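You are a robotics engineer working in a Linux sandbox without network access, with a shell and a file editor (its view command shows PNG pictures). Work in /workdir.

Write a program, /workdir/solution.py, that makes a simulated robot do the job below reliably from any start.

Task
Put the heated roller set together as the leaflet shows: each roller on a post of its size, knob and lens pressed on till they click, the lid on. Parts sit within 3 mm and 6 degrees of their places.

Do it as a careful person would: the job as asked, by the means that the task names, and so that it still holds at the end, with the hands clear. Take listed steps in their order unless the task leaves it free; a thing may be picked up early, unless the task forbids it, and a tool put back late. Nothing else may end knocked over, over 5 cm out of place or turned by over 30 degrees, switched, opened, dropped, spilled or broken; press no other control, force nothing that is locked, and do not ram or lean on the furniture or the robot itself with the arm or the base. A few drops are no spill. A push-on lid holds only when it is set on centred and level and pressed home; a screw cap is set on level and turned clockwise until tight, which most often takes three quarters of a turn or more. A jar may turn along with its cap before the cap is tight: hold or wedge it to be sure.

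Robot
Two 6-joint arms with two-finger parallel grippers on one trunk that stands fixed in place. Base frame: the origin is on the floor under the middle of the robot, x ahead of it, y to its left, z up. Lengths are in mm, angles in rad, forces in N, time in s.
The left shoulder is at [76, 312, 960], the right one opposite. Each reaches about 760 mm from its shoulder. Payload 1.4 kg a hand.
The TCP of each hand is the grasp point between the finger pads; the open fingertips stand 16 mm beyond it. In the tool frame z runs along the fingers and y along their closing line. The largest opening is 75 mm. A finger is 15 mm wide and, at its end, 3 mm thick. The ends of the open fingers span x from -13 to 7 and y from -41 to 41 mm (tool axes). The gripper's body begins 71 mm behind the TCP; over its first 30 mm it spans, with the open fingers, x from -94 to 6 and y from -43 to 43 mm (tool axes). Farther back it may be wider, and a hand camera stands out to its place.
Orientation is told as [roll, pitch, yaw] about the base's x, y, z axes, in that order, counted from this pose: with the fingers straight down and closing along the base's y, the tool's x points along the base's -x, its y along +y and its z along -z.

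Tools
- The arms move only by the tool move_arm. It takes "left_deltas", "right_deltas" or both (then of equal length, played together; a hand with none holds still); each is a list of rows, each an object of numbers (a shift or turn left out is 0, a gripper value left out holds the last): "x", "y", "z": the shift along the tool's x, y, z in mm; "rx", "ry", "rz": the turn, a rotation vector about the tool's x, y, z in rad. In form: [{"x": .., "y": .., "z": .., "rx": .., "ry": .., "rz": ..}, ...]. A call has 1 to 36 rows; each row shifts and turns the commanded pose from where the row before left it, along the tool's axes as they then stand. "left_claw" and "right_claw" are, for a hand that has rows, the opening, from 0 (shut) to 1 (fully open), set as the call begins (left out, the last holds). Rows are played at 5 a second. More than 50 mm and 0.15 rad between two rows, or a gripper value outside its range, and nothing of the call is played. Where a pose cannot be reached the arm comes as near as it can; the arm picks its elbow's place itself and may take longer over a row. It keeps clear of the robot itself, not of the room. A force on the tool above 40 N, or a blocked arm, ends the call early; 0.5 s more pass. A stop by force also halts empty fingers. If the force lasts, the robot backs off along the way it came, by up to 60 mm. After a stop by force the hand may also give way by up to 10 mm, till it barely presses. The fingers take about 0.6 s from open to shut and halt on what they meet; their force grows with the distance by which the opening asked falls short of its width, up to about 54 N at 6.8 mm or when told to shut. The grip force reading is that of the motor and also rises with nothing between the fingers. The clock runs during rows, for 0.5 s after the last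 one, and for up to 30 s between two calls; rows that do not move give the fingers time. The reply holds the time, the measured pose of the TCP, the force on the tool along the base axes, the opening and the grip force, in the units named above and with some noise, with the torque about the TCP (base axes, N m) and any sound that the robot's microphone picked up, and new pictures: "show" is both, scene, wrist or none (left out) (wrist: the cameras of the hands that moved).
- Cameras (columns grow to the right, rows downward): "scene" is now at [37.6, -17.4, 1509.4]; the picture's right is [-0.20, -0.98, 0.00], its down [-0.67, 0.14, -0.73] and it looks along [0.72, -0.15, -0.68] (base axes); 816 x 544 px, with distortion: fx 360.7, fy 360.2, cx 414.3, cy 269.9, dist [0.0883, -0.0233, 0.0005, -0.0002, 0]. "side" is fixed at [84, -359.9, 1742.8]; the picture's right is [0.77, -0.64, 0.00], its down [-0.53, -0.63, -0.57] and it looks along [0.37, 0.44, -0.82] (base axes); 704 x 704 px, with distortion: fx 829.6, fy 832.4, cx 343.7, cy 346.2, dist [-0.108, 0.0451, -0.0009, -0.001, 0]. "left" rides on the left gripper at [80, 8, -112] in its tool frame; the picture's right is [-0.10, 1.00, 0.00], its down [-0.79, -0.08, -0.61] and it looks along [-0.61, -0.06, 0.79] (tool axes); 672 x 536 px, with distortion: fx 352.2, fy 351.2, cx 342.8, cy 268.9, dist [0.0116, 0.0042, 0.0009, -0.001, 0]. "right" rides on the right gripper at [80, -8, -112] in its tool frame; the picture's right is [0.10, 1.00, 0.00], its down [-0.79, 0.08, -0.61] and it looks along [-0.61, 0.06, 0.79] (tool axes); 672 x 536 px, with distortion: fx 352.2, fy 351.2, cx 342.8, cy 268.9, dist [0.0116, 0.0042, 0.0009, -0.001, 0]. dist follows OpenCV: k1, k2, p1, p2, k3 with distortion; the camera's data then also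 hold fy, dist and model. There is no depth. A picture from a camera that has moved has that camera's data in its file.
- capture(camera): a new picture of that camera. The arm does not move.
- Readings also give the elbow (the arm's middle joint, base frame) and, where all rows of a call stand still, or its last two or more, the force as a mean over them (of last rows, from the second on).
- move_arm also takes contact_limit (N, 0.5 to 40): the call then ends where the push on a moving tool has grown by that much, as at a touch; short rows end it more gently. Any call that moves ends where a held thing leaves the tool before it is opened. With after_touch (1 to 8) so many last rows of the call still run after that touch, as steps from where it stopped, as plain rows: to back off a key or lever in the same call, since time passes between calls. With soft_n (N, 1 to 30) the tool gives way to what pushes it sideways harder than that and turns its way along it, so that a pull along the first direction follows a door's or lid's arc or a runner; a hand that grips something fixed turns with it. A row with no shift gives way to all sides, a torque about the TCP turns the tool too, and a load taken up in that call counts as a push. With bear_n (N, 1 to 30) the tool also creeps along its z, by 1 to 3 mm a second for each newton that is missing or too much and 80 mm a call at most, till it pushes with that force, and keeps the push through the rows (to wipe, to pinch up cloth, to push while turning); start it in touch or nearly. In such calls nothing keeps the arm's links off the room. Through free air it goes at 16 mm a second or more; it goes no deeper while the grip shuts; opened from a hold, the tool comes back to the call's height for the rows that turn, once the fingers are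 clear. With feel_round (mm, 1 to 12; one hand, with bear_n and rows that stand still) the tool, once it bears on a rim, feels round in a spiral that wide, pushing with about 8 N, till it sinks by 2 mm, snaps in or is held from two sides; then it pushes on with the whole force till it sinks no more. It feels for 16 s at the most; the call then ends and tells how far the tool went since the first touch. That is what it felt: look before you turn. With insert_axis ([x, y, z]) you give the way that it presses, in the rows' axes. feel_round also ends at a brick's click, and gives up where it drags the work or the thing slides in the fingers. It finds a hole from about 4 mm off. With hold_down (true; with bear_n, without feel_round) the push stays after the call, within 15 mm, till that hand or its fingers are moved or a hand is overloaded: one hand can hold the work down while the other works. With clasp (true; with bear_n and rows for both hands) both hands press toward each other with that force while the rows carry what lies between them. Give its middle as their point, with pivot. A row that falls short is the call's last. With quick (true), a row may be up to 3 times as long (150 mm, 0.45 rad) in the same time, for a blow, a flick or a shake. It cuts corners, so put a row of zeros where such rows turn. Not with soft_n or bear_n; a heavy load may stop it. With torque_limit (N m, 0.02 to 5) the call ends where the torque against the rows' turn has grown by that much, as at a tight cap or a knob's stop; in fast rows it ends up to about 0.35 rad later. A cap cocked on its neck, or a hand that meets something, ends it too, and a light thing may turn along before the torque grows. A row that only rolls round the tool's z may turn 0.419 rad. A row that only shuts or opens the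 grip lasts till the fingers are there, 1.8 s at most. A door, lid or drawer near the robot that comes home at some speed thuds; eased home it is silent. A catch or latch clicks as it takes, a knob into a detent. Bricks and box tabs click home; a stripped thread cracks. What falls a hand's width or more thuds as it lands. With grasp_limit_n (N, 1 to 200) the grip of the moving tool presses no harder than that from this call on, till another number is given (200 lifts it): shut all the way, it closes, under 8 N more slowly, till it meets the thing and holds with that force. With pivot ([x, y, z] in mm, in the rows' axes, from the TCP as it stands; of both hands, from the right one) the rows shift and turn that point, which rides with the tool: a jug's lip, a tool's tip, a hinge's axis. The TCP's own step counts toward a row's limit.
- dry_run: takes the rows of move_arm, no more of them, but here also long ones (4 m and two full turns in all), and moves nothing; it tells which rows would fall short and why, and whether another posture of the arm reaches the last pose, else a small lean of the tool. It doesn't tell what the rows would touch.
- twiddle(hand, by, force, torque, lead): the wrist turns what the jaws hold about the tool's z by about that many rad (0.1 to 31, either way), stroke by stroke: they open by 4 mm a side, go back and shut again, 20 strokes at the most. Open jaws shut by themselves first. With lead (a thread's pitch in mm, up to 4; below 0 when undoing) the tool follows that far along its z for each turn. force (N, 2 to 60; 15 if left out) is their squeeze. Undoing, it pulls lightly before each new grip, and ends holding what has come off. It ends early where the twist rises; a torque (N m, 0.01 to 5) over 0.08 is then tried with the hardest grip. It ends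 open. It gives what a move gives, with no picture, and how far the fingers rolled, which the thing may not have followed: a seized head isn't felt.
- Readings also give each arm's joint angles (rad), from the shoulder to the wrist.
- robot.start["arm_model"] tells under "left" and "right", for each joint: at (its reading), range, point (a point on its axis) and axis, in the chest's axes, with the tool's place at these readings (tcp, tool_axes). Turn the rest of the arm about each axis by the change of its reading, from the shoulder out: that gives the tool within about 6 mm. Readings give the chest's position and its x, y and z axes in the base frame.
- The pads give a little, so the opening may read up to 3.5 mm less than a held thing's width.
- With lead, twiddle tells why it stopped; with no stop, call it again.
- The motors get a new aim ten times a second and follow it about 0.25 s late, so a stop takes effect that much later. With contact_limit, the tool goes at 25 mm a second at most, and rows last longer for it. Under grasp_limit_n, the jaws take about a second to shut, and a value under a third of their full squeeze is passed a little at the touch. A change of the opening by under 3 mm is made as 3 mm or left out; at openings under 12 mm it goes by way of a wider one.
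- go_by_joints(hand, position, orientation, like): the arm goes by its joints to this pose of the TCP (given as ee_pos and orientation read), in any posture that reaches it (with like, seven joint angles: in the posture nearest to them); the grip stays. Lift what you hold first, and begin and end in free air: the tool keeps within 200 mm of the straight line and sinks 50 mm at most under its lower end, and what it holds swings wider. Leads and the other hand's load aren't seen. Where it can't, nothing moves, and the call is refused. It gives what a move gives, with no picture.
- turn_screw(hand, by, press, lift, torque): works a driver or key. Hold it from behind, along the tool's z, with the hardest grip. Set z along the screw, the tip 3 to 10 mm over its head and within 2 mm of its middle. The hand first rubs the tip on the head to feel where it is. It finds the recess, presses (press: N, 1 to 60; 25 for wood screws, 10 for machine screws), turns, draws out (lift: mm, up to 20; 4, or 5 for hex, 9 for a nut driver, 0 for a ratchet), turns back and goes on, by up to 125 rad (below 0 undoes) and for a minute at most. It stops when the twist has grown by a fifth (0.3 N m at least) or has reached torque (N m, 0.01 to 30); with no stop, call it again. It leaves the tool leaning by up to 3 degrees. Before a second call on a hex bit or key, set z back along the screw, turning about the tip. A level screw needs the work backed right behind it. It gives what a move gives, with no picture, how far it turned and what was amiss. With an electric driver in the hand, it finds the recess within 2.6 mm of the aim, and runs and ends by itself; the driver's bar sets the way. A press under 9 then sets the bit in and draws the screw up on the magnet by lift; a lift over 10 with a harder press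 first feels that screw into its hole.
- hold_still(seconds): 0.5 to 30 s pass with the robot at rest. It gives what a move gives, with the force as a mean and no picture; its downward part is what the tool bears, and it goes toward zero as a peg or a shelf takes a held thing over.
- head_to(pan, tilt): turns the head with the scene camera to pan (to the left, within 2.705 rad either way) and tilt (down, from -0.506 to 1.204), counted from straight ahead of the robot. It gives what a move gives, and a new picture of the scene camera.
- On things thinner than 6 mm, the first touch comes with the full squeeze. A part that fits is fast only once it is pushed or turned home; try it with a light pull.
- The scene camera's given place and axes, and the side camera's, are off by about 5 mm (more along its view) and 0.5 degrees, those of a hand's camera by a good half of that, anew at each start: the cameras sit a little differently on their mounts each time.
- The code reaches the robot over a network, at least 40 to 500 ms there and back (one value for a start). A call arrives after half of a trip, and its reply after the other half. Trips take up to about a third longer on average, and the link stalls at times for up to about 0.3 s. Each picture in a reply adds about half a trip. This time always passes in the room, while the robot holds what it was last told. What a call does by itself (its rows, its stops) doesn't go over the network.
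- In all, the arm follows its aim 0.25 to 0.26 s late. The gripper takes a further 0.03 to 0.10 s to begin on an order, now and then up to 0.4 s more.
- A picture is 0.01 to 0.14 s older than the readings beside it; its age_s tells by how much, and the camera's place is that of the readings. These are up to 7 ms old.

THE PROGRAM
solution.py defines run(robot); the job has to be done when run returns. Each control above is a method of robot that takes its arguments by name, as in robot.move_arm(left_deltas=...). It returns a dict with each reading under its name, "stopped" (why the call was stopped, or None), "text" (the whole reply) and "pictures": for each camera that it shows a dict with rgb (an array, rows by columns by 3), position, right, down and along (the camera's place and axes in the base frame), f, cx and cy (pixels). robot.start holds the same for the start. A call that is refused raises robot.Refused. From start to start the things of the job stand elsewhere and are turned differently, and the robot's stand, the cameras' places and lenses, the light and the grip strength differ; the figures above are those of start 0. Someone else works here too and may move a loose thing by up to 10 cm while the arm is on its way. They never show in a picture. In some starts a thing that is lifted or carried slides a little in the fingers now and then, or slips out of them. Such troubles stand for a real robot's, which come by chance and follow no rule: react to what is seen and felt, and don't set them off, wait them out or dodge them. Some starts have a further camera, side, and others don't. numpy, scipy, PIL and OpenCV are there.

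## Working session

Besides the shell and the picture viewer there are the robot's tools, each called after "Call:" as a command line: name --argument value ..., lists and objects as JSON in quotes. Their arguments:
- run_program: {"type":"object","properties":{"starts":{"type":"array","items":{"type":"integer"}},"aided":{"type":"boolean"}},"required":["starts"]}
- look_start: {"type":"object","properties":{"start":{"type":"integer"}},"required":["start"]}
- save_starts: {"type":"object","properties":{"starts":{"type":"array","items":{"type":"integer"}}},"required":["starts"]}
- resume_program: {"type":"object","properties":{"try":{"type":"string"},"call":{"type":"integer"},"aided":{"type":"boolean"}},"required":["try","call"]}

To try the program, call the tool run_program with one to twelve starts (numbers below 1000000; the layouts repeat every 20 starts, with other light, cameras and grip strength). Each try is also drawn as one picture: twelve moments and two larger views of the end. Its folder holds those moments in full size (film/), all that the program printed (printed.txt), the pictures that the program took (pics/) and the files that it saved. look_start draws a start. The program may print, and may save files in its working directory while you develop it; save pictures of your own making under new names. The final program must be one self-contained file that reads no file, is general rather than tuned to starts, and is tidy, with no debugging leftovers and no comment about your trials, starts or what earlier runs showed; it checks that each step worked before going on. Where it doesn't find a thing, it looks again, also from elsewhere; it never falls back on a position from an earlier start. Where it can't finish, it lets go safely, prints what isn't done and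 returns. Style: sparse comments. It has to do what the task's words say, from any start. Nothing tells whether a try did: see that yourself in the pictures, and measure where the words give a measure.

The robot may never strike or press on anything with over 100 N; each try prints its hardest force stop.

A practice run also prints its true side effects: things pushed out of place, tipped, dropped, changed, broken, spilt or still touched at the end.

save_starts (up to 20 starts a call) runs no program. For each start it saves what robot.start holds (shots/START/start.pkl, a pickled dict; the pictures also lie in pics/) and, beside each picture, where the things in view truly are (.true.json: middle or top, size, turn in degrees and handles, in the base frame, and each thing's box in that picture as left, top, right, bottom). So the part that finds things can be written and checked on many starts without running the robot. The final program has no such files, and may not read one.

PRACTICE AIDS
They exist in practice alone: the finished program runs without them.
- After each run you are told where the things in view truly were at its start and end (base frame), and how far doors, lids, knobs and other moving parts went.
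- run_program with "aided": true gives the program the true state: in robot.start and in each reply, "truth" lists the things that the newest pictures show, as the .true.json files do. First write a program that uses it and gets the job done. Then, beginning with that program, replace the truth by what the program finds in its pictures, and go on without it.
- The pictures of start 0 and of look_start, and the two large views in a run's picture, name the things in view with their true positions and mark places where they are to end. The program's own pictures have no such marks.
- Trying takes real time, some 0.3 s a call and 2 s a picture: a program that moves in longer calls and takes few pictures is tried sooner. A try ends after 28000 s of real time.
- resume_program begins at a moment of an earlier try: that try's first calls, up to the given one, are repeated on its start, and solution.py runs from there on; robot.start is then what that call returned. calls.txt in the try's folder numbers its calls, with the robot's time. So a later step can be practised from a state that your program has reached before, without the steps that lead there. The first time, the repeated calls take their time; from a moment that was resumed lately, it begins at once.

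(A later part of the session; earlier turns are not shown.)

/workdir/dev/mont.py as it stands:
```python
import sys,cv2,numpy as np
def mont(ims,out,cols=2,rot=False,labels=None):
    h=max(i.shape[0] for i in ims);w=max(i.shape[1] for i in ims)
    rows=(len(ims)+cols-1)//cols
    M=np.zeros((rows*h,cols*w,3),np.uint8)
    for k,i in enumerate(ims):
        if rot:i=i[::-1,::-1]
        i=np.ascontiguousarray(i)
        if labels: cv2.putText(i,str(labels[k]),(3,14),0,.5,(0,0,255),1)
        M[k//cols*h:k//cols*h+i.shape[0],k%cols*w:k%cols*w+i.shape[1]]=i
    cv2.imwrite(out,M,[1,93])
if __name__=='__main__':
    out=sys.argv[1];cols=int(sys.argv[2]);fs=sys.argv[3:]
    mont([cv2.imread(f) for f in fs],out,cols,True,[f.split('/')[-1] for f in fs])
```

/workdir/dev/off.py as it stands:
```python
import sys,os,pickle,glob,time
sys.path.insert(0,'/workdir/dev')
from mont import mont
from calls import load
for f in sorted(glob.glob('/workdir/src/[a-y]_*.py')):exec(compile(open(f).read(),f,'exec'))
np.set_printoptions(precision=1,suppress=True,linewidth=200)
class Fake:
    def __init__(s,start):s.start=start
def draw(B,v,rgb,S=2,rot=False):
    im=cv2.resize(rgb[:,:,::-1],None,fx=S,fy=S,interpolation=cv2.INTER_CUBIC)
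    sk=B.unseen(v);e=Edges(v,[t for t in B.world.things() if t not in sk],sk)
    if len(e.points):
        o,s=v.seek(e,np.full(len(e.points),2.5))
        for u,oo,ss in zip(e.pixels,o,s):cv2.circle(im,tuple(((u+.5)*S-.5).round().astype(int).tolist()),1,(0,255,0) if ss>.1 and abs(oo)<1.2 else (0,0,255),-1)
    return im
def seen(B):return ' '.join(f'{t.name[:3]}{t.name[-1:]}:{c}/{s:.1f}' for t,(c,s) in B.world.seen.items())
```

```bash
cd /workdir; cat src/h_job.py
```

```text
class Job(Planner):
    def survey(self):
        """Finds the heater and the parts, and lets each hand see how it truly lies."""
        for count, (hand, T) in enumerate(self.lookouts(), 1):
            view = self.visit(hand, T)
            if self.heater.known or self.find_heater(view):
                for part in self.parts:
                    part.known or self.find(part, view)
                if count >= 2 and all(part.known for part in self.parts):
                    break
        if not self.heater.known:
            raise Trouble('the heater was not found')
        self.footprints = np.vstack([place(thing.pose, thing.solids[0].corners) for thing in self.obstacles()])[:, :2]
        print('found', [(part.name[:3], part.at.round().tolist()) for part in self.parts if part.known], self.heater.at)  #dev

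    def search(self, part):
        """Looks for a part from one place after another, till a second view bears out the first."""
        foot = vec(*part.at[:2], self.table.at[2] + DECK * (part.parent is self.heater))
        for hand, T in self.lookouts(part, foot):
            view = self.visit(hand, T)
            if self.sees(part, .5):
                break
            if not part.known or part in self.world.missing():
                part.known = False
                self.find(part, view, fallen=True)
        if not part.known:
            raise Trouble(f'the {part.name} was not found')

    def confirm(self, part, view, planned):
        """Makes sure that a part still stands where the plan has it."""
        if not self.sees(part):
            part.known = False
            self.find(part, view)
        if not part.known or apart(part.pose, planned)[0] > 15:
            raise Trouble(f'the {part.name} is not where it was')

    def pick(self, hand, part, hold, span, opening):
        """Takes a part where it is span wide; hold gives the tool's pose from the part's. Leaves it if it lies
        otherwise than planned."""
        planned = part.pose
        goal = lambda z=0: shifted(hold(part.pose), UP * z)
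        twist = None if part.spins(planned) else lambda: half_turn(heading(goal()) - heading(hand.tool.pose))
        over = place(planned, part.skin)[:, 2].max() + 24 - goal()[2, 3]
        self.park(self.other(hand))
        high = next((z for z in (22, 40, 60) if self.gaps(hand, goal(over + z), opening, part).min() > 9), 80)
        for z in sorted({high, 22}, reverse=True):  # close to other things, the first look is from above them
            self.travel(hand, goal(over + z), **hand.claw(opening))
            view = self.look(hand)
        print('    high', high) if high > 22 else 0  #dev
        fallen = self.failures and apart(part.pose, self.seat(part))[0] > 14
        if part.clicks and fallen and self.mistaken(part, view):
            return
        self.confirm(part, view, planned)
        if self.gaps(hand, goal(), opening, part).min() < -2:
            raise Trouble(f'something is in the way of the {part.name}')
        hand.move(hand.aim(goal(over)), step=10)
        self.confirm(part, self.look(hand), planned)
        self.align(hand, hand, hand.tool, lambda: goal(over)[:3, 3], min((opening - span) / 2.5 + .1, 6), twist)
        hand.move(hand.aim(goal()), step=8)
        self.close_in(hand, hand.tool, lambda: goal()[:3, 3], min(.8 + part.height / 40, 2), twist)
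        print('    grasp miss', hand.tool.at - goal()[:3, 3])  #dev
        if norm(hand.tool.at - goal()[:3, 3]) > 7:
            raise Trouble(f'the fingers do not get round the {part.name}')
        hand.grip(0)
        hand.span, self.taken = span, (part.pose, heading(hand.tool.pose))
        print('    opening', hand.opening)  #dev
        if not hand.grips():
            hand.grip(opening)
            raise Trouble(f'the {part.name} is not in the grip')
        self.world.loosen(part, spread((1.2, 1.2, .3), 1))
        self.look(hand)
        self.world.attach(part, hand.tool)
        self.world.loosen(part, spread(.3, .5))
        hand.load = part

    def carry_pose(self, hand, T, azimuth):
        """The tool's pose at which its load is at T."""
        part = hand.load
        R = T[:3, :3] @ part.T[:3, :3].T
        spin = azimuth - heading(R)
        if not lies(T):
            R = turn(UP * (spin if part.round else spin - half_turn(spin))) @ R
        return pose(T[:3, 3] - R @ part.T[:3, 3], R)

    def touch_down(self, hand, T, azimuth):
        """Tells whether the load has come to rest at T."""
        hand.move(hand.aim(self.carry_pose(hand, shifted(T, -4 * UP), azimuth)), step=6, learn=False)
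        hand.push(-5 * UP)
        off = hand.load.at - T[:3, 3]
        print('    down', off, hand.load.pose[:2, 2] * 57, hand.force)  #dev
        return norm(off[:2]) < 5.5 and off[2] < 3.3

    def threaded(self, hand, T, azimuth):
        """Lets a roller down a little way first, so that it bears only lightly if it has missed its post."""
        hand.move(hand.aim(self.carry_pose(hand, shifted(T, UP * (POST - 15)), azimuth)), step=6, learn=False)
        off = hand.load.at - T[:3, 3]
        print('    threaded', off)  #dev
        return norm(off[:2]) < 6 and off[2] < POST - 6

    def line_up(self, hand, eye, T, azimuth):
        """Brings the load to T, just over an edge, and dips it past that edge."""
        part = hand.load
        for z in (6, 0) if part.at[2] > T()[2, 3] + 10 else (0,):
            hand.move(hand.aim(self.carry_pose(hand, shifted(T(), UP * z), azimuth)), step=8)
        self.close_in(hand, part, lambda: T()[:3, 3], 2.5, self.twist(part))
        self.look(eye)
        count, share = self.world.tally(self.assembly())
        if count >= 14 and share < .25:
            raise Trouble('the heater is not where it was')
        self.align(hand, eye, part, lambda: T()[:3, 3], part.play, self.twist(part))
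        hand.nudge(part.at, T()[:3, 3] - UP * 8 - part.at)
        aside = (T()[:3, 3] - part.at) * (1, 1, 0)
        print('    dipped', part.at - T()[:3, 3])  #dev
        if norm(aside) > 1.3 * part.play:
            hand.nudge(part.at, aside)

    def insert(self, hand, eye, azimuth):
        """Lowers the load into its seat; anew and a little nearer or farther if it comes to rest on an edge."""
        part, stops = hand.load, hand.load.stops
        for ahead in (0, 0, 1.5, -1.5, 3, -3):
            at = lambda z: shifted(self.seat(part), turn(UP * azimuth) @ (ahead, 0, z))
            for z in stops:
                self.line_up(hand, eye, lambda: at(z), azimuth)
            stops = stops[-1:]
            if stops[0] < POST or self.threaded(hand, at(0), azimuth):
                down = self.touch_down(hand, self.seat(part), azimuth)
                if down if part.round else self.centre(hand, eye):
                    return
            hand.relax()
            self.rise(hand, max(at(stops[0])[2, 3] - part.at[2], 0))
            self.world.loosen(part, spread(.7, 1.5))
        raise Trouble(f'the {part.name} does not go in')

    def twist(self, part):
        return None if part.round else lambda: half_turn(heading(self.heater.pose) - heading(part.pose))

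    def centre(self, hand, eye):
        """The rim leaves the lid some room, so it is lifted a little, lined up and set down again. If it seems
        to lie below the deck, it is seen too far off, and its seat is taken to lie as far off."""
        lid = hand.load
        corners = lid.solids[0].corners[lid.solids[0].corners[:, 2] < .1]
        for within in (1.3, 1.3, 1.7, 2):
            self.look(eye)
            print('    corners', place(inv(self.seat(lid)) @ lid.pose, corners)[:, 2].max())  #dev
            if place(inv(self.seat(lid)) @ lid.pose, corners)[:, 2].max() > RIM - 1.5:
                break
            foot, camera = place(inv(self.heater.pose), vec(lid.at, eye.camera.at))
            lid.seat = LID_SEAT + (foot - camera) * np.clip(foot[2] - DECK - .3, -2.5, 0) / (foot - camera)[2]
            if self.seated(lid, within):
                return True
            hand.relax()
            self.align(hand, eye, lid, lambda: place(self.seat(lid), UP * 3), 1, self.twist(lid))
            hand.nudge(lid.at, place(self.seat(lid), -3 * UP) - lid.at)
        return False

    def watch(self, eye, point):
        """The lid blinds the hand that holds it, so the other one looks on."""
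        for aside in (10, 0, -10):
            T = self.vantage(eye, point + UP * 45, 400, 32 * DEG, aside * DEG * -eye.outward, 12 * DEG)
            if T is not None:
                return self.travel(eye, T, **eye.claw(75))
        raise Trouble('the heater cannot be watched')

    def open_up(self, hand, part):
        """Takes the push off, and opens the fingers as far as there is room."""
        hand.relax()
        hand.load = None
        openings = np.minimum(hand.span + vec(22, 17, 12, 7), 75)
        hand.grip(next((o for o in openings if self.gaps(hand, hand.tool.pose, o, part).min() > 2), openings[-1]))

    def press(self, part):
        """Presses a part home with the shut fingertips. They come down on a slant, so that the part tips
        towards the robot if at all, and rock it upright till it clicks."""
        ways = [(cost + 3 * lean, lean, azimuth, hand) for hand in self.hands
                for lean, (cost, azimuth) in zip(LEANS, self.holds(hand, part, shifted(part.pose, UP * 10), 0))]
        cost, lean, azimuth, hand = min(ways, key=lambda way: way[0])
        if cost == np.inf:
            raise Trouble(f'no hand can press the {part.name}')
        self.way = hand, lean
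        print('plan press', hand.side, lean / DEG, azimuth / DEG)  #dev
        R, ahead = tool_axes(lean, azimuth), turn(UP * azimuth)
        slant = ahead @ (.3, 0, 1)
        goal = lambda z: pose(part.at + UP * part.height + slant * z - R @ (5, 0, 16), R)
        self.park(self.other(hand))
        self.travel(hand, goal(25), **hand.claw(0))
        self.look(hand)
        hand.move(hand.aim(goal(8)), step=8)
        self.close_in(hand, hand.tool, lambda: goal(8)[:3, 3], 2.5)
        self.look(hand)
        self.align(hand, hand, hand.tool, lambda: goal(8)[:3, 3], 1.2)
        for z in (0, -3):
            hand.nudge(hand.tool.at, slant * min(goal(z)[2, 3] - hand.tool.at[2], 0))
        for force in ((0, 0, -5), (-1, 0, -17), (2, 0, -20), (4, 0, -20), (1, 3, -22), (1, -3, -22), (0, 0, -26)):
            if not hand.snapped:
                hand.push(ahead @ force)
                print('    press', -force[2], hand.force, hand.snapped, hand.tool.at - goal(0)[:3, 3])  #dev
        hand.relax()
        self.rise(hand, 35)
        self.world.loosen(part, spread(1, 2))
        self.check(hand, part)
        if not hand.snapped:
            raise Trouble(f'the {part.name} has not clicked')

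    def seated(self, part, within=2.4):
        """The seats of the round parts leave them no room to lie aside, so only the lid has to be centred.
        The knob and the lens are too small to be measured closely; their click tells the rest."""
        T = inv(self.seat(part)) @ part.pose
        off = T[:3, 3]
        print('    seated?', off, T[:2, 2] * 57, round(half_turn(heading(T)) / DEG, 1), self.world.seen.get(part))  #dev
        centred = norm(off[:2]) < 4 if part.round else norm(off[:2]) < within and abs(half_turn(heading(T))) < 3 * DEG
        high, tilt = (3.6, 8) if part.clicks else (2.7, 5)
        return centred and abs(off[2]) < high and T[2, 2] > np.cos(tilt * DEG)

    def pass_on(self, hand, part, spot, azimuth):
        """Puts the load down on the table."""
        world, spot = self.world, inv(self.table.pose) @ spot
        self.park(self.other(hand))
        self.travel(hand, self.carry_pose(hand, shifted(self.table.pose @ spot, UP * 18), azimuth))
        self.look(hand)
        self.touch_down(hand, self.table.pose @ spot, azimuth)
        self.open_up(hand, part)
        world.attach(part, self.table)
        world.loosen(part, spread(1, 3))
        if not stance(spot):
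            flat = upright(part.T[:3, 3] * (1, 1, 0), heading(part.T))
            world.tell(part, self.table, flat, spread((99, 99, .3), (.1, .1, 99)))
        self.rise(hand, 40)
        self.look(hand)

    def fit_in(self, hand, part, azimuth):
        world, eye = self.world, hand
        seat = self.seat(part)
        self.travel(hand, self.carry_pose(hand, shifted(seat, UP * (part.stops[0] + 16)), azimuth))
        if not part.round:
            eye = self.other(hand)
            self.watch(eye, seat[:3, 3])
        self.look(eye)
        self.insert(hand, eye, azimuth)
        self.open_up(hand, part)
        world.attach(part, self.heater)
        world.loosen(part, spread(1.5, 2))
        world.loosen(self.heater, spread((.7, .7, 0), UP * .3))
        part.offered = True
        self.rise(hand, 40)
        self.check(eye, part)

    def check(self, eye, part):
        """A part that isn't seen in its seat has to be looked for."""
        view = self.look(eye)
        if not (self.sees(part, .5) and self.seated(part)):
            part.known = False
            self.find(part, view)

    def in_place(self, part):
        return part.known and part.parent is self.heater and self.seated(part)

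    def advance(self, part):
        """One step towards having the part in its place."""
        if not part.known:
            return self.search(part)
        if self.in_place(part):
            return self.press(part)
        leg = self.plan(part)
        if leg is None:
            return self.rescue(part)
        lean, here, there, hand, spot = leg
        self.way = hand, lean
        if stance(part.pose) == 2:  # its axes are turned to suit the way it will be laid down
            spin = pose(R=turn(UP * (heading(part.pose) - here - np.pi)))
            self.world.put(part, part.parent, part.T @ spin, part.doubt(part.T))
        self.pick(hand, part, lambda T: self.hold(part, T, lean, here), part.width, part.wide)
        if hand.load and spot is None:
            self.fit_in(hand, part, there)
        elif hand.load:
            self.pass_on(hand, part, spot, there)

    def rescue(self, part):
        hand, G, span = self.tight_hold(part)
        print('plan rescue', hand.side, span, numbers(part.pose @ G))  #dev
        self.pick(hand, part, lambda T: T @ G, span, span + 9)
        if hand.load:
            self.put_aside(hand)

    def put_aside(self, hand):
        """Puts the load on a free place, standing if the grip allows; else back where it was taken."""
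        part = hand.load
        for places, room in ((self.spots(part, hand), 9), (self.spots(part, hand, room=12), 3),
                             (self.beds(part, hand), 3), (self.beds(part, hand, hand), 3)):
            for T in places:
                goal = self.carry_pose(hand, T, heading(T))
                gaps = self.gaps(hand, goal, min(hand.span + 12, 75))
                if gaps[0] > -2 and gaps[1:].min() > room and hand.bend(hand.aim(goal)):
                    return self.pass_on(hand, part, T, heading(T))
        self.pass_on(hand, part, *self.taken)

    def free_hands(self):
        """Puts down what a hand still holds, and lifts the hands clear."""
        for hand in self.hands:
            if hand.load:
                self.put_aside(hand)
            elif self.table.at[2] and self.gaps(hand, hand.tool.pose, hand.opening).min() < 15:
                self.rise(hand, 45)

    def recover(self, part):
        """Clears the hands and looks at the heater. Every other time the part is looked for afresh."""
        self.failures.append(self.way)
        self.free_hands()
        if part.known:
            self.visit(*next(self.lookouts(part, self.seat(part)[:3, 3])))
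            part.known = len(self.failures) % 2 == 1 and part not in self.world.missing()

    def finish(self, part):
        self.failures, self.way = [], (None, 0)
        self.left.snapped = self.right.snapped = False
        for _ in range(16):
            try:
                self.advance(part)
            except Trouble as trouble:
                if len(self.failures) > 5:
                    raise
                print(f'Trying again: {trouble}.')
                self.recover(part)
            if self.in_place(part) and (not part.clicks or self.left.snapped or self.right.snapped):
                doubt = spread((.6 * part.play, .6 * part.play, .4), (.5, .5, 99))
                self.world.tell(part, self.heater, upright(part.seat, heading(part.T)), doubt)
                part.done = True
                return
        raise Trouble(f'the {part.name} could not be put in its place')

    def crowding(self, part):
        others = [thing for thing in self.obstacles(part) if thing.parent is self.table]
        return sum(1 / norm(part.at - thing.at) for thing in others) if part.known else np.inf

    def assemble(self):
        """Of two rollers of a size, the one with more room round it goes first."""
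        self.survey()
        for name, seat in [(part.name, part.seat) for part in self.parts]:
            part = min((part for part in self.parts if part.name == name and not part.done), key=self.crowding)
            part.seat = seat
            self.finish(part)


def run(robot):
    job = Job(robot)
    try:
        job.assemble()
    except Exception as trouble:  # whatever it was, the hands still have to let go
        print(f'Stopped: {trouble}.')
    try:
        job.free_hands()
        for hand in job.hands:
            job.park(hand)
    except (Trouble, robot.Refused) as trouble:
        print(f'The hands could not be cleared: {trouble}.')
    left = [part.name for part in job.parts if not part.done]
    print('Not done: ' + ', '.join(left) + '.' if left else 'The roller set is put together.')
```

```bash
cd /workdir; cat src/e_world.py; ls runs/034_start68 | head -30; ls runs/034_start68 | grep '^o18'
```

```text
class Frame:
    """A pose T on a parent frame, or on a base that the robot reports; with solids it is a thing."""

    def __init__(self, world, parent=None, T=np.eye(4), doubt=0., solids=(), name=''):
        self.parent, self.T, self.solids, self.name = parent, T, solids, name
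        self.base = np.eye(4)
        self.known = True
        self.casts = []
        self.slot = slice(len(world.cov), len(world.cov) + 6)
        world.frames.append(self)
        world.cov = np.pad(world.cov, (0, 6))
        world.loosen(self, doubt)

    @property
    def pose(self):
        return (self.parent.pose if self.parent else self.base) @ self.T

    @property
    def at(self):
        return self.pose[:3, 3]


def spread(shift, angle):
    """Standard deviations for a frame; each may be one number or three, and angles are in degrees."""
    return np.r_[np.ones(3) * shift, np.ones(3) * angle * DEG]


class World:
    """Keeps all frames in one Kalman filter and fits them to the outlines in pictures."""

    def __init__(self):
        self.frames, self.cov = [], np.zeros((0, 0))
        self.seen = {}

    def things(self):
        return [frame for frame in self.frames if frame.solids and frame.known]

    def loosen(self, frame, doubt):
        self.cov[frame.slot, frame.slot] += np.eye(6) * np.square(doubt)

    def put(self, frame, parent, T, doubt):
        frame.parent, frame.T, frame.known = parent, T, True
        self.cov[frame.slot] = self.cov[:, frame.slot] = 0
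        self.loosen(frame, doubt)

    def relative(self, frame, other):
        """How the filter's state moves a frame against another, in the first one's axes."""
        A = np.zeros((6, len(self.cov)))
        back = inv(frame.pose)
        for link, sign in ((frame, 1), (other, -1)):
            while link:
                A[:, link.slot] += sign * adjoint(back @ link.pose)
                link = link.parent
        return A

    def doubt(self, frame, other):
        A = self.relative(frame, other)
        return np.sqrt(np.maximum(np.diag(A @ self.cov @ A.T), 0))

    def attach(self, frame, parent):
        F = np.eye(len(self.cov))
        F[frame.slot] = self.relative(frame, parent)
        self.cov = F @ self.cov @ F.T
        frame.parent, frame.T = parent, inv(parent.pose if parent else np.eye(4)) @ frame.pose

    def tell(self, frame, parent, T, doubt):
        """Takes in that a frame lies about at T on another."""
        error = inv(parent.pose @ T) @ frame.pose
        A = self.relative(frame, parent)
        gain = self.cov @ A.T @ np.linalg.inv(A @ self.cov @ A.T + np.diag(np.square(doubt)))
        self.step([each.T for each in self.frames], -gain @ numbers(error))
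        self.cov = self.cov - gain @ A @ self.cov

    def follow(self, frame, source, A):
        """Moves a frame by A times the six numbers of another."""
        change = A @ numbers(source.T)
        frame.T = frame.T @ pose(change[:3], turn(change[3:]))
        self.cov[frame.slot] += A @ self.cov[source.slot]
        self.cov[:, frame.slot] += self.cov[:, source.slot] @ A.T

    def step(self, poses, change):
        for frame, T in zip(self.frames, poses):
            frame.T = T @ pose(change[frame.slot][:3], turn(change[frame.slot][3:]))

    def save(self):
        return [(frame.parent, frame.T, frame.known) for frame in self.frames], self.cov.copy()

    def restore(self, saved):
        for frame, state in zip(self.frames, saved[0]):
            frame.parent, frame.T, frame.known = state
        self.cov = saved[1].copy()

    def gradients(self, view, edges, things):
        """How far each edge moves across itself, in pixels, when its thing moves in its own axes."""
        camera = view.camera.pose
        local = place(inv(camera), edges.points)
        across = edges.normals * view.focal / local[:, 2:]
        pull = np.c_[across, -(across * local[:, :2]).sum(1) / local[:, 2]] @ camera[:3, :3].T
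        T = np.array([thing.pose for thing in things])[edges.owner]
        return np.hstack([np.einsum('ni,nij->nj', v, T[:, :3, :3])
                          for v in (pull, np.cross(edges.points - T[:, :3, 3], pull))])

    def fit(self, view, skip=()):
        """Draws the frames towards the picture, first by colour from afar and then by all edges."""
        things = [thing for thing in self.things() if thing not in skip]
        poses, change = [frame.T for frame in self.frames], np.zeros(len(self.cov))
        floor = np.diag(spread(.25, .2) ** 2)
        cov = self.cov
        for limit in (22, 13, 8, 5, 3, 2):
            edges = Edges(view, things, skip, 7 if limit > 3 else 4)
            if not len(edges.points):
                break
            links = [self.relative(thing, view.camera) for thing in things]
            J = self.gradients(view, edges, things)
            prior = np.array([A @ self.cov @ A.T for A in links])[edges.owner]
            reach = np.minimum(2 + 3.5 * np.sqrt(np.einsum('ni,nij,nj->n', J, prior, J)), limit)
            if limit > 5 and reach.max() < limit * .7:
                continue
            offset, score = view.seek(edges, reach)
            score *= (score > .1) * (~np.isin(edges.colours, FAINT) | (reach < 5.5))
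            A = np.vstack([links[k] for k in np.unique(edges.owner)])
            first = change
            for _ in range(4):
                H, pull = np.zeros((len(A), len(A))), np.zeros(len(A))
                for n, k in enumerate(np.unique(edges.owner)):
                    these, rows = edges.owner == k, slice(6 * n, 6 * n + 6)
                    miss = offset[these] - J[these] @ (links[k] @ (change - first))
                    weight = score[these] / (1 + (4 * miss / reach[these]) ** 2) / (reach[these] / 3) ** 2
                    own = J[these].T @ (J[these] * weight[:, None])
                    cap = np.linalg.inv(np.eye(6) + own @ floor)
                    H[rows, rows], pull[rows] = cap @ own, cap @ (J[these].T @ (weight * miss))
                gain = self.cov @ A.T @ np.linalg.inv(np.eye(len(A)) + H @ A @ self.cov @ A.T)
                change = gain @ (pull + H @ A @ change)
            self.step(poses, change)
            cov = self.cov - gain @ H @ A @ self.cov
        self.cov = (cov + cov.T) / 2
        self.seen = self.match(view, things, skip)

    def match(self, view, things, others):
        """For each thing: how many of its telling edges are in view, and the share that is found in place."""
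        edges = Edges(view, things, others).telling()
        if not len(edges.points):
            return {}
        offset, score = view.seek(edges, np.full(len(edges.points), 2.5))
        found = (score > .1) & (abs(offset) < np.maximum(1.2, .5 * edges.scale))
        return {things[k]: ((edges.owner == k).sum(), found[edges.owner == k].mean()) for k in np.unique(edges.owner)}

    def tally(self, things):
        """How many edges of these things the last picture should show, and the share of them that it did."""
        count, share = np.reshape([self.seen.get(thing, (0, 0)) for thing in things], (-1, 2)).T
        return count.sum(), count @ share / max(count.sum(), 1)

    def missing(self):
        return [thing for thing, (count, share) in self.seen.items() if count >= 14 and share < .3]


calls.pkl
calls.txt
film
film.png
log.txt
o006.jpg
o009.jpg
o011.jpg
o014.jpg
o016.jpg
o019.jpg
o021.jpg
o027.jpg
o029.jpg
o031.jpg
o033.jpg
o036.jpg
o038.jpg
o041.jpg
o050.jpg
o055.jpg
o057.jpg
o066.jpg
o068.jpg
o070.jpg
o075.jpg
o077.jpg
o080.jpg
o088.jpg
o090.jpg
o183.jpg
o185.jpg
o188.jpg
```

```bash
cd /workdir; python3 dev/mont.py v/a.jpg 2 runs/034_start68/o183.jpg runs/034_start68/o185.jpg runs/034_start68/o188.jpg runs/034_start68/o197.jpg; cat dev/ly.py; sed -n 160,260p runs/034_start68/log.txt | cut -c1-170 | grep -v "align\|grasp\|opening" | head -70
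```

```text
"""find(fallen) at logged looks: ly.py RUN part n n ..."""
exec(open('/workdir/dev/off.py').read())
def dev_look(*a):pass
def states(name):
    S=[];f=open(f'/workdir/runs/{name}/states.pkl','rb')
    while True:
        try:S.append(pickle.load(f))
        except EOFError:return S
def at(name,n,L,S,B):
    s=[s for s in S if s[0]==n][0];W=B.world.frames
    for h in B.hands:h.read(L[n][2])
    for fr,(nm,known,P,par,T,base) in zip(W,s[2]):fr.known,fr.parent,fr.T=known,W[par] if par>=0 else None,T
    B.world.cov=s[3].astype(float)
    p=dict(L[n][2]['pictures'][s[1]]);rgb=p['rgb']=cv2.imdecode(p['rgb'],1)
    return View(p,getattr(B,s[1]).camera),rgb
if __name__=='__main__':
    name,k=sys.argv[1],int(sys.argv[2]);L=load(f'/workdir/runs/{name}/calls.pkl',False);S=states(name);B=Job(Fake(L[0][2]));ims=[]
    for n in map(int,sys.argv[3:]):
        v,rgb=at(name,n,L,S,B);p=B.parts[k];p.known=False;t=time.time();print('#',n)
        ok=B.find(p,v,True);print(n,ok,ok and (p.at,p.pose[:3,2]),round(time.time()-t,1))
        im=draw(B,v,rgb,2);ims.append(im)
    mont(ims,'/workdir/v/a.jpg',3,True,sys.argv[3:])
    dipped [ 0.6 -0.8 -8.7]
    down [ 0.9 -2.3  0.6] [-0.   0.3] [-1.6 -0.   7. ]
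    look #232 l [-11.1  -9.6  -2.    0.6  -4.   -0.6] [-0.3  0.2  1.8] hea:31/1.0 lar:22/0.8 lar:105/0.9 med:7/0.4 med:36/1.0 len:23/1.0 lid:47/0.0
    seated? [ 1.6 -0.2  0.9] [-0.6 -0.2] 47.0 (np.int64(23), np.float64(1.0))
    seated? [ 1.6 -0.2  0.9] [-0.6 -0.2] 47.0 (np.int64(23), np.float64(1.0))
    seated? [ 1.6 -0.2  0.9] [-0.6 -0.2] 47.0 (np.int64(23), np.float64(1.0))
plan press left 24.0 -7.577565453716068
    look #234 l [-11.2 -11.2  -2.3   0.5  -4.1  -0.4] [-0.5 -1.4  1.8] hea:32/0.9 lar:7/1.0 lar:61/1.0 med:7/1.0 med:85/0.9 sma:3/1.0 len:25/1.0 lid:58/0.1
    look #236 l [-10.8 -11.7  -1.9   0.4  -4.1  -0.3] [-0.1 -1.9  2. ] hea:33/1.0 lar:32/1.0 med:1/1.0 med:54/0.9 len:25/1.0 lid:41/0.0
    look #239 l [-10.8 -12.   -1.9   0.6  -4.   -0.4] [-0.  -2.2  2.1] hea:33/1.0 lar:37/1.0 med:2/1.0 med:57/0.9 len:25/1.0 lid:40/0.0
    press 5 [-0.8 -0.1  3.8] False [ 0.9 -2.8  1.2]
    press 17 [-1.1  0.5 15.3] False [ 0.9 -3.1 -1.8]
    press 20 [-4.6  0.8 18.7] False [ 2.3 -3.2 -2.1]
    press 20 [-4.5  1.1 18.7] False [ 3.4 -3.6 -1.5]
    press 22 [-2.3 -1.4 22.5] False [ 2.8  0.2 -2.5]
    press 22 [-3.1  1.9 21.4] False [ 3.1 -5.9 -2.1]
   #248 STOPPED stopped in row 4 (left hand): the force on the tool passed its limit at 40 N (the readings are from after the stop); the commanded pose is now the mea
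   #248 heard snap
    press 26 [-2.   1.4  2.4] True [ 7.8 -6.2 -8.8]
    look #251 l [-10.6  -9.4  -1.8   0.3  -4.   -0.5] [0.1 0.5 2.1] hea:32/1.0 lar:8/1.0 lar:58/0.9 med:5/1.0 med:77/0.9 sma:2/1.0 len:25/0.9 lid:57/0.1
    seated? [0.3 0.6 1.4] [-1.9 -2.8] 47.5 (np.int64(25), np.float64(0.92))
    seated? [0.3 0.6 1.4] [-1.9 -2.8] 47.5 (np.int64(25), np.float64(0.92))
Trying again: no hand can take the knob to its place.
    look #254 l [-11.3  -9.8  -1.1   0.2  -4.1  -0.4] [-1.  -0.7  2.7] hea:16/0.9 lar:42/0.9 lar:68/0.9 med:4/1.0 med:40/0.9 len:15/0.9 kno:24/1.0 lid:194/0.0
Trying again: no hand can take the knob to its place.
    look #256 l [-10.9 -11.3  -1.    0.2  -4.   -0.2] [-0.7 -2.2  2.7] hea:16/0.9 lar:42/0.9 lar:68/0.9 med:1/0.0 med:33/1.0 len:15/1.0 kno:24/1.0 lid:188/0.0
    look #259 r [  7.3 -12.3  -0.5   0.1   2.1   4.1] [-1.2 -0.4 -1.6] hea:18/1.0 lar:9/0.9 len:11/0.9 lid:55/0.0
      try knob [ 551.9 -151.1  748.7] False 37.0 0.97
    look #261 r [ 9.9 -4.5 -0.3 -1.   1.4  4.1] [-1.9  1.2 -0. ] kno:36/1.0 lid:40/0.0
Trying again: no hand can take the knob to its place.
    look #264 l [-10.8  -8.6  -1.6  -0.   -4.2  -0.6] [-0.3  0.6  1.9] hea:18/1.0 lar:42/0.9 lar:69/0.9 med:32/0.9 len:14/1.0 kno:24/1.0 lid:189/0.0
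Trying again: no hand can take the knob to its place.
    look #266 l [-10.5 -12.1  -1.2   0.4  -4.1  -0.3] [ 0.  -2.9  2.4] hea:16/0.9 lar:41/0.9 lar:68/0.9 med:4/1.0 med:40/0.9 len:15/0.9 kno:24/1.0 lid:189/0.0
    look #269 r [  6.7 -12.2  -0.1  -0.1   1.9   4.1] [-1.2 -0.7 -1.1] hea:18/1.0 lar:8/1.0 len:11/1.0 lid:55/0.0
      try knob [ 552.  -150.7  749. ] False 37.0 1.0
    look #271 r [ 9.4 -4.5 -1.5 -0.9  1.2  4.2] [-1.8  1.  -1. ] kno:36/0.9 lid:41/0.0
Trying again: no hand can take the knob to its place.
    look #274 l [-10.8  -9.2  -1.9   0.3  -4.2  -0.6] [-0.2  0.1  1.5] hea:18/1.0 lar:41/0.9 lar:67/0.9 med:1/0.0 med:34/0.9 len:14/1.0 kno:24/1.0 lid:190/0.0
Trying again: no hand can take the knob to its place.
    look #276 l [-10.8 -11.8  -1.5   0.3  -4.1  -0.2] [-0.1 -2.6  2.1] hea:18/1.0 lar:41/0.9 lar:67/0.9 med:3/0.7 med:37/0.9 len:14/0.9 kno:24/1.0 lid:192/0.0
    look #279 r [  6.8 -12.   -0.6  -0.1   1.9   4.1] [-0.7 -0.6 -1.5] hea:18/1.0 lar:6/1.0 len:11/0.9 lid:51/0.0
      try knob [ 551.6 -150.8  749.2] False 37.0 0.95
    look #281 r [ 9.9 -4.5 -1.7 -1.1  1.2  4.1] [-1.2  0.9 -0.8] kno:36/0.9 lid:42/0.0
Stopped: no hand can take the knob to its place.
Not done: knob, lid.
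calls 282 clock 784.3 real 1129 cpu 219
```

View /workdir/v/a.jpg

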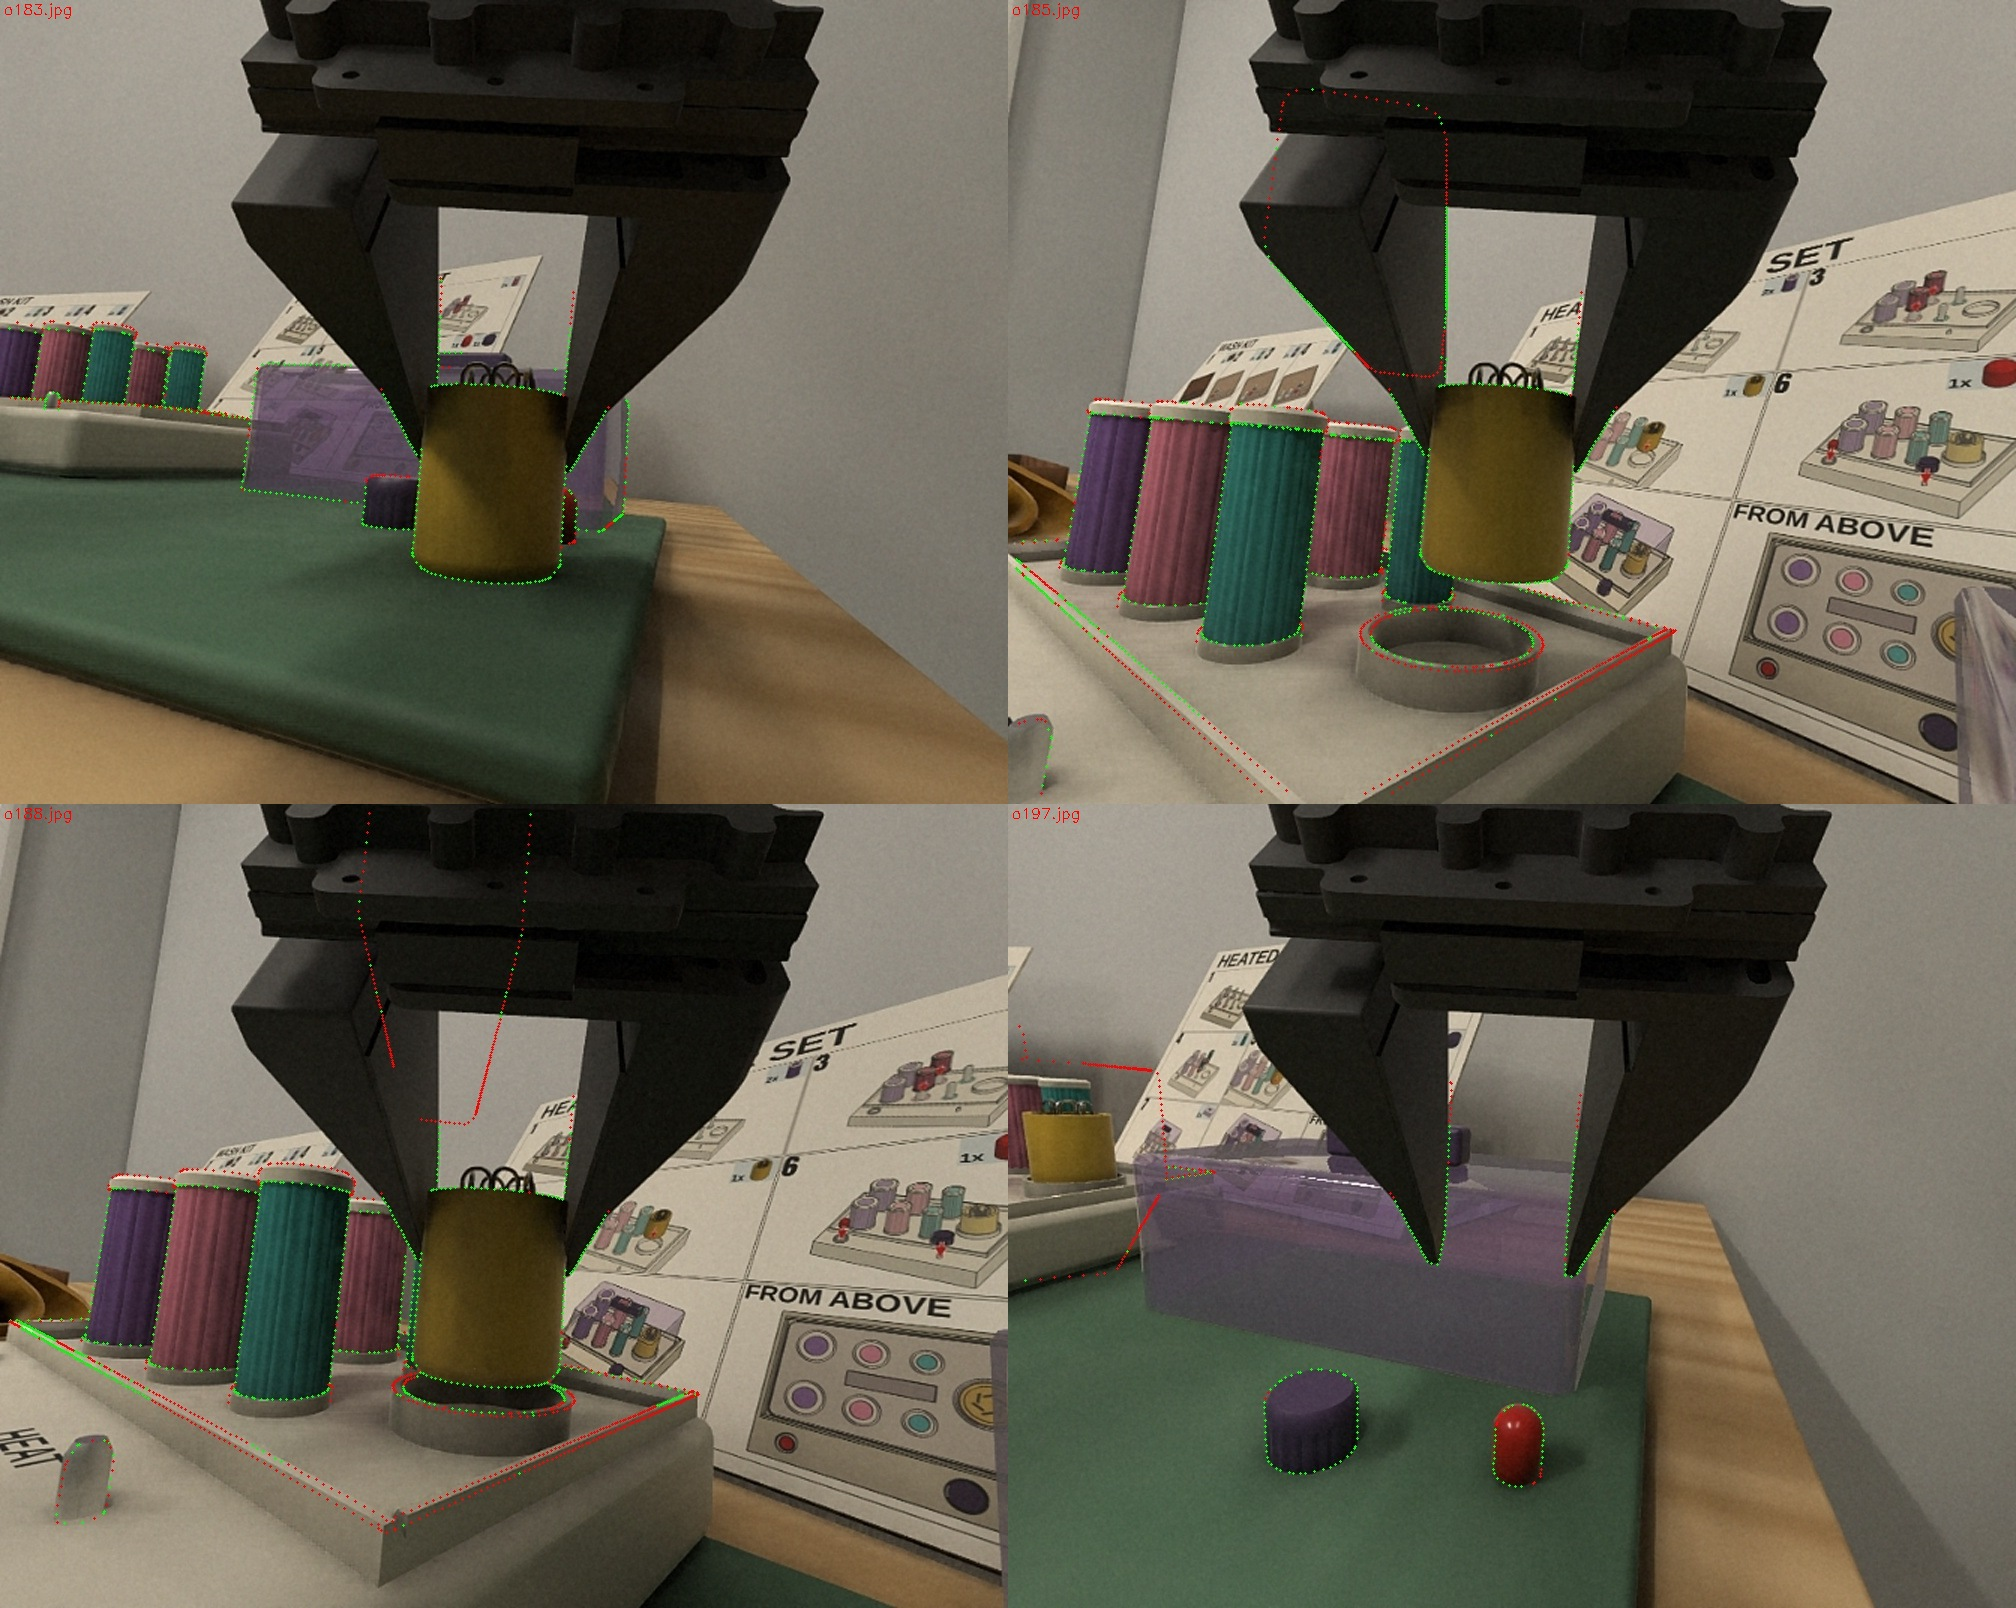

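```bash
cd /workdir; cat src/b_arm.py | sed -n 60,155p; for r in 032 033 034; do for f in runs/${r}_start*/log.txt; do awk '/^plan press/{n=0} /^    press /{n++; if($0 ~ /True/) printf "%d ", n; else if(n==7) printf "X "}' $f; done; echo; done; grep -h "notice" runs/03[234]_start*/log.txt | cut -c1-70 | awk '{print $2,$3,$4,$5,$6,$7}' | sort | uniq -c | sort -rn | head -30
```

```text
    def read(self, reply):
        get = lambda name: np.array(reply[f'{self.side}_{name}'], float)
        roll, pitch, yaw = get('orientation')
        self.reading = pose(get('ee_pos'), tool_axes(-pitch, yaw, roll))
        self.q = self.inverse(self.reading, get('joint angles')[self.JOINTS])[0]
        self.force = get('mean force' if f'{self.side}_mean force' in reply else 'force')
        self.opening = float(get('opening'))

    def play(self, commands, rest=0, **options):
        rows = []
        for goal in commands:
            first = self.command
            far, angle = apart(first, goal)
            count = int(max(far / 45, angle / .14)) + 1
            for k in range(count):
                T = between(first, goal, (k + 1) / count)
                step = inv(self.command) @ T
                rows.append(dict(zip(('x', 'y', 'z', 'rx', 'ry', 'rz'), [*step[:3, 3], *rotvec(step[:3, :3])])))
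                self.command = T
        rows += [{'x': 0.}] * rest
        while True:
            reply = self.robot.move_arm(**{self.side + '_deltas': rows[:36]}, **options)
            rows = rows[36:]
            self.read(reply)
            for sound in re.findall('snap|click|pop', str(reply.get('heard'))):
                self.snapped = sound != 'pop'
            if reply['stopped'] or 'out of reach' in reply['text']:
                self.command, rows = self.reading, []
            if not rows:
                return reply

    def lead(self):
        return self.inverse(self.command, self.q)[0] - self.q

    def move(self, *goals, step=22., learn=True, **options):
        """Straight from goal to goal. Each joint's command leads it by its trail."""
        first, path = self.reading, []
        for goal in goals:
            far, angle = apart(first, goal)
            count = int(max(far / step, angle * 300 / step)) + 1
            path += [between(first, goal, (k + 1) / count) for k in range(count)]
            first = goal
        q = turning = self.q
        lead, way, commands = self.lead(), np.zeros(6), []
        for T in path:
            q = self.inverse(T, q)[0]
            going = abs(q - turning) > self.GRAIN
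            way = np.where(going, np.sign(q - turning), way)
            turning = np.where(going, q, turning)
            lead = np.where(way > 0, self.trail[1], np.where(way < 0, self.trail[0], lead))
            commands.append(self.forward(q + lead)[0])
        if self.play(commands, 2, **options)['stopped'] or learn and apart(self.reading, goal)[0] > 45:
            raise Trouble(f'the {self.side} arm was held up')
        if learn:
            self.learn(way, q)

    def learn(self, way, wanted):
        """What a joint fell short by adds to its trail, and partly to the opposite one, as a load would."""
        self.trail += (wanted - self.q) * abs(way) * (.5 + .2 * np.outer((-1, 1), way))
        usual = self.TRAIL[1] - self.TRAIL[0]
        width = np.clip(self.trail[1] - self.trail[0], .6 * usual, 1.5 * usual)
        self.trail = np.clip(self.trail.mean(0), -.06, .06) + np.outer((-.5, .5), width)

    def nudge(self, point, shift, twist=None):
        """Shifts a point that rides with the tool by a little: up or down with the shoulder, sideways with
        the wrist, whose short levers make the finest steps. A twist is about the vertical."""
        before, J = self.q, self.forward(self.q)[1]
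        J = np.vstack([J[:3] + np.cross(J[3:].T, point - self.reading[:3, 3]).T, 100 * J[5]])
        rows, joints = [0, 1], [3, 4]
        for row, joint, wanted in ((2, 1, shift[2]), (3, 5, twist is not None)):
            if wanted:
                rows, joints = rows + [row], joints + [joint]
        J, target, change = J[np.ix_(rows, joints)], np.r_[shift, 100 * (twist or 0)][rows], np.zeros(6)
        change[joints] = np.linalg.solve(J.T @ J + 300 * np.eye(len(rows)), J.T @ target)
        way = np.sign(change) * (abs(change) > .0015)
        lead = np.where(way > 0, self.trail[1], np.where(way < 0, self.trail[0], self.lead()))
        self.play([self.forward(before + change * abs(way) + lead)[0]], 2)
        self.learn(way, before + change)

    def push(self, force):
        """Sets the commands so far beyond where the arm stands that it pushes with this force."""
        lead = force @ self.forward(self.q)[1][:3] / 1000 / self.STIFFNESS
        goal = self.forward(self.q + lead + self.trail.mean(0))[0]
        count = int(apart(self.command, goal)[0] / 8) + 1
        self.play([between(self.command, goal, (k + 1) / count) for k in range(count)], 2)

    def relax(self):
        self.push(np.zeros(3))

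    def claw(self, opening):
        return {self.side + '_claw': float(np.clip(opening / 75, 0, 1))}

    def grip(self, opening):
        self.play([], 6, **self.claw(opening))


3 2 4 2 5 4 2 2 2 3 2 4 2 3 2 3 3 3 2 2 2 
2 2 2 2 2 3 3 2 2 2 2 3 2 2 2 2 2 2 X X 2 2 3 2 2 2 
3 2 3 3 7 4 2 3 2 3 2 2 2 5 2 5 2 5 2 2 2 3 2 
     15 lid [0. 0. 0.]  
      3 lens [0. 0. 0.]  
      2 knob [0. 0. 0.]  
      1 small roller [13.4 20.5 -0.1] 
      1 small roller [11.9 19.6 -0.1] 
      1 pin cup [17.6 17. -0.2] 
      1 medium roller [ 8.7 19.7 -0.
      1 medium roller [ 8.4 19.9 0.1]
      1 medium roller [ -8.5 -82.6 -0.1]
      1 lid [14.9 22.4 -0.2]  
      1 lid [-58.6 173.1 35.2]  
      1 lid [-22.7 49.7 -0.1]  
      1 lens [2.8 5. 0.3]  
      1 lens [17.8 19.3 -0.3]  
      1 lens [-60. 36. -0.1]  
      1 lens [ 6.6 -94. -0. ]
      1 lens [ 27. -19.1 -0.3] 
      1 large roller [0. 0. 0.] 
      1 large roller [-44.7 -36.9 -0.3] 
      1 knob [15.2 20.1 0.1]  
      1 knob [-66.1 -18.3 0.6]  
```

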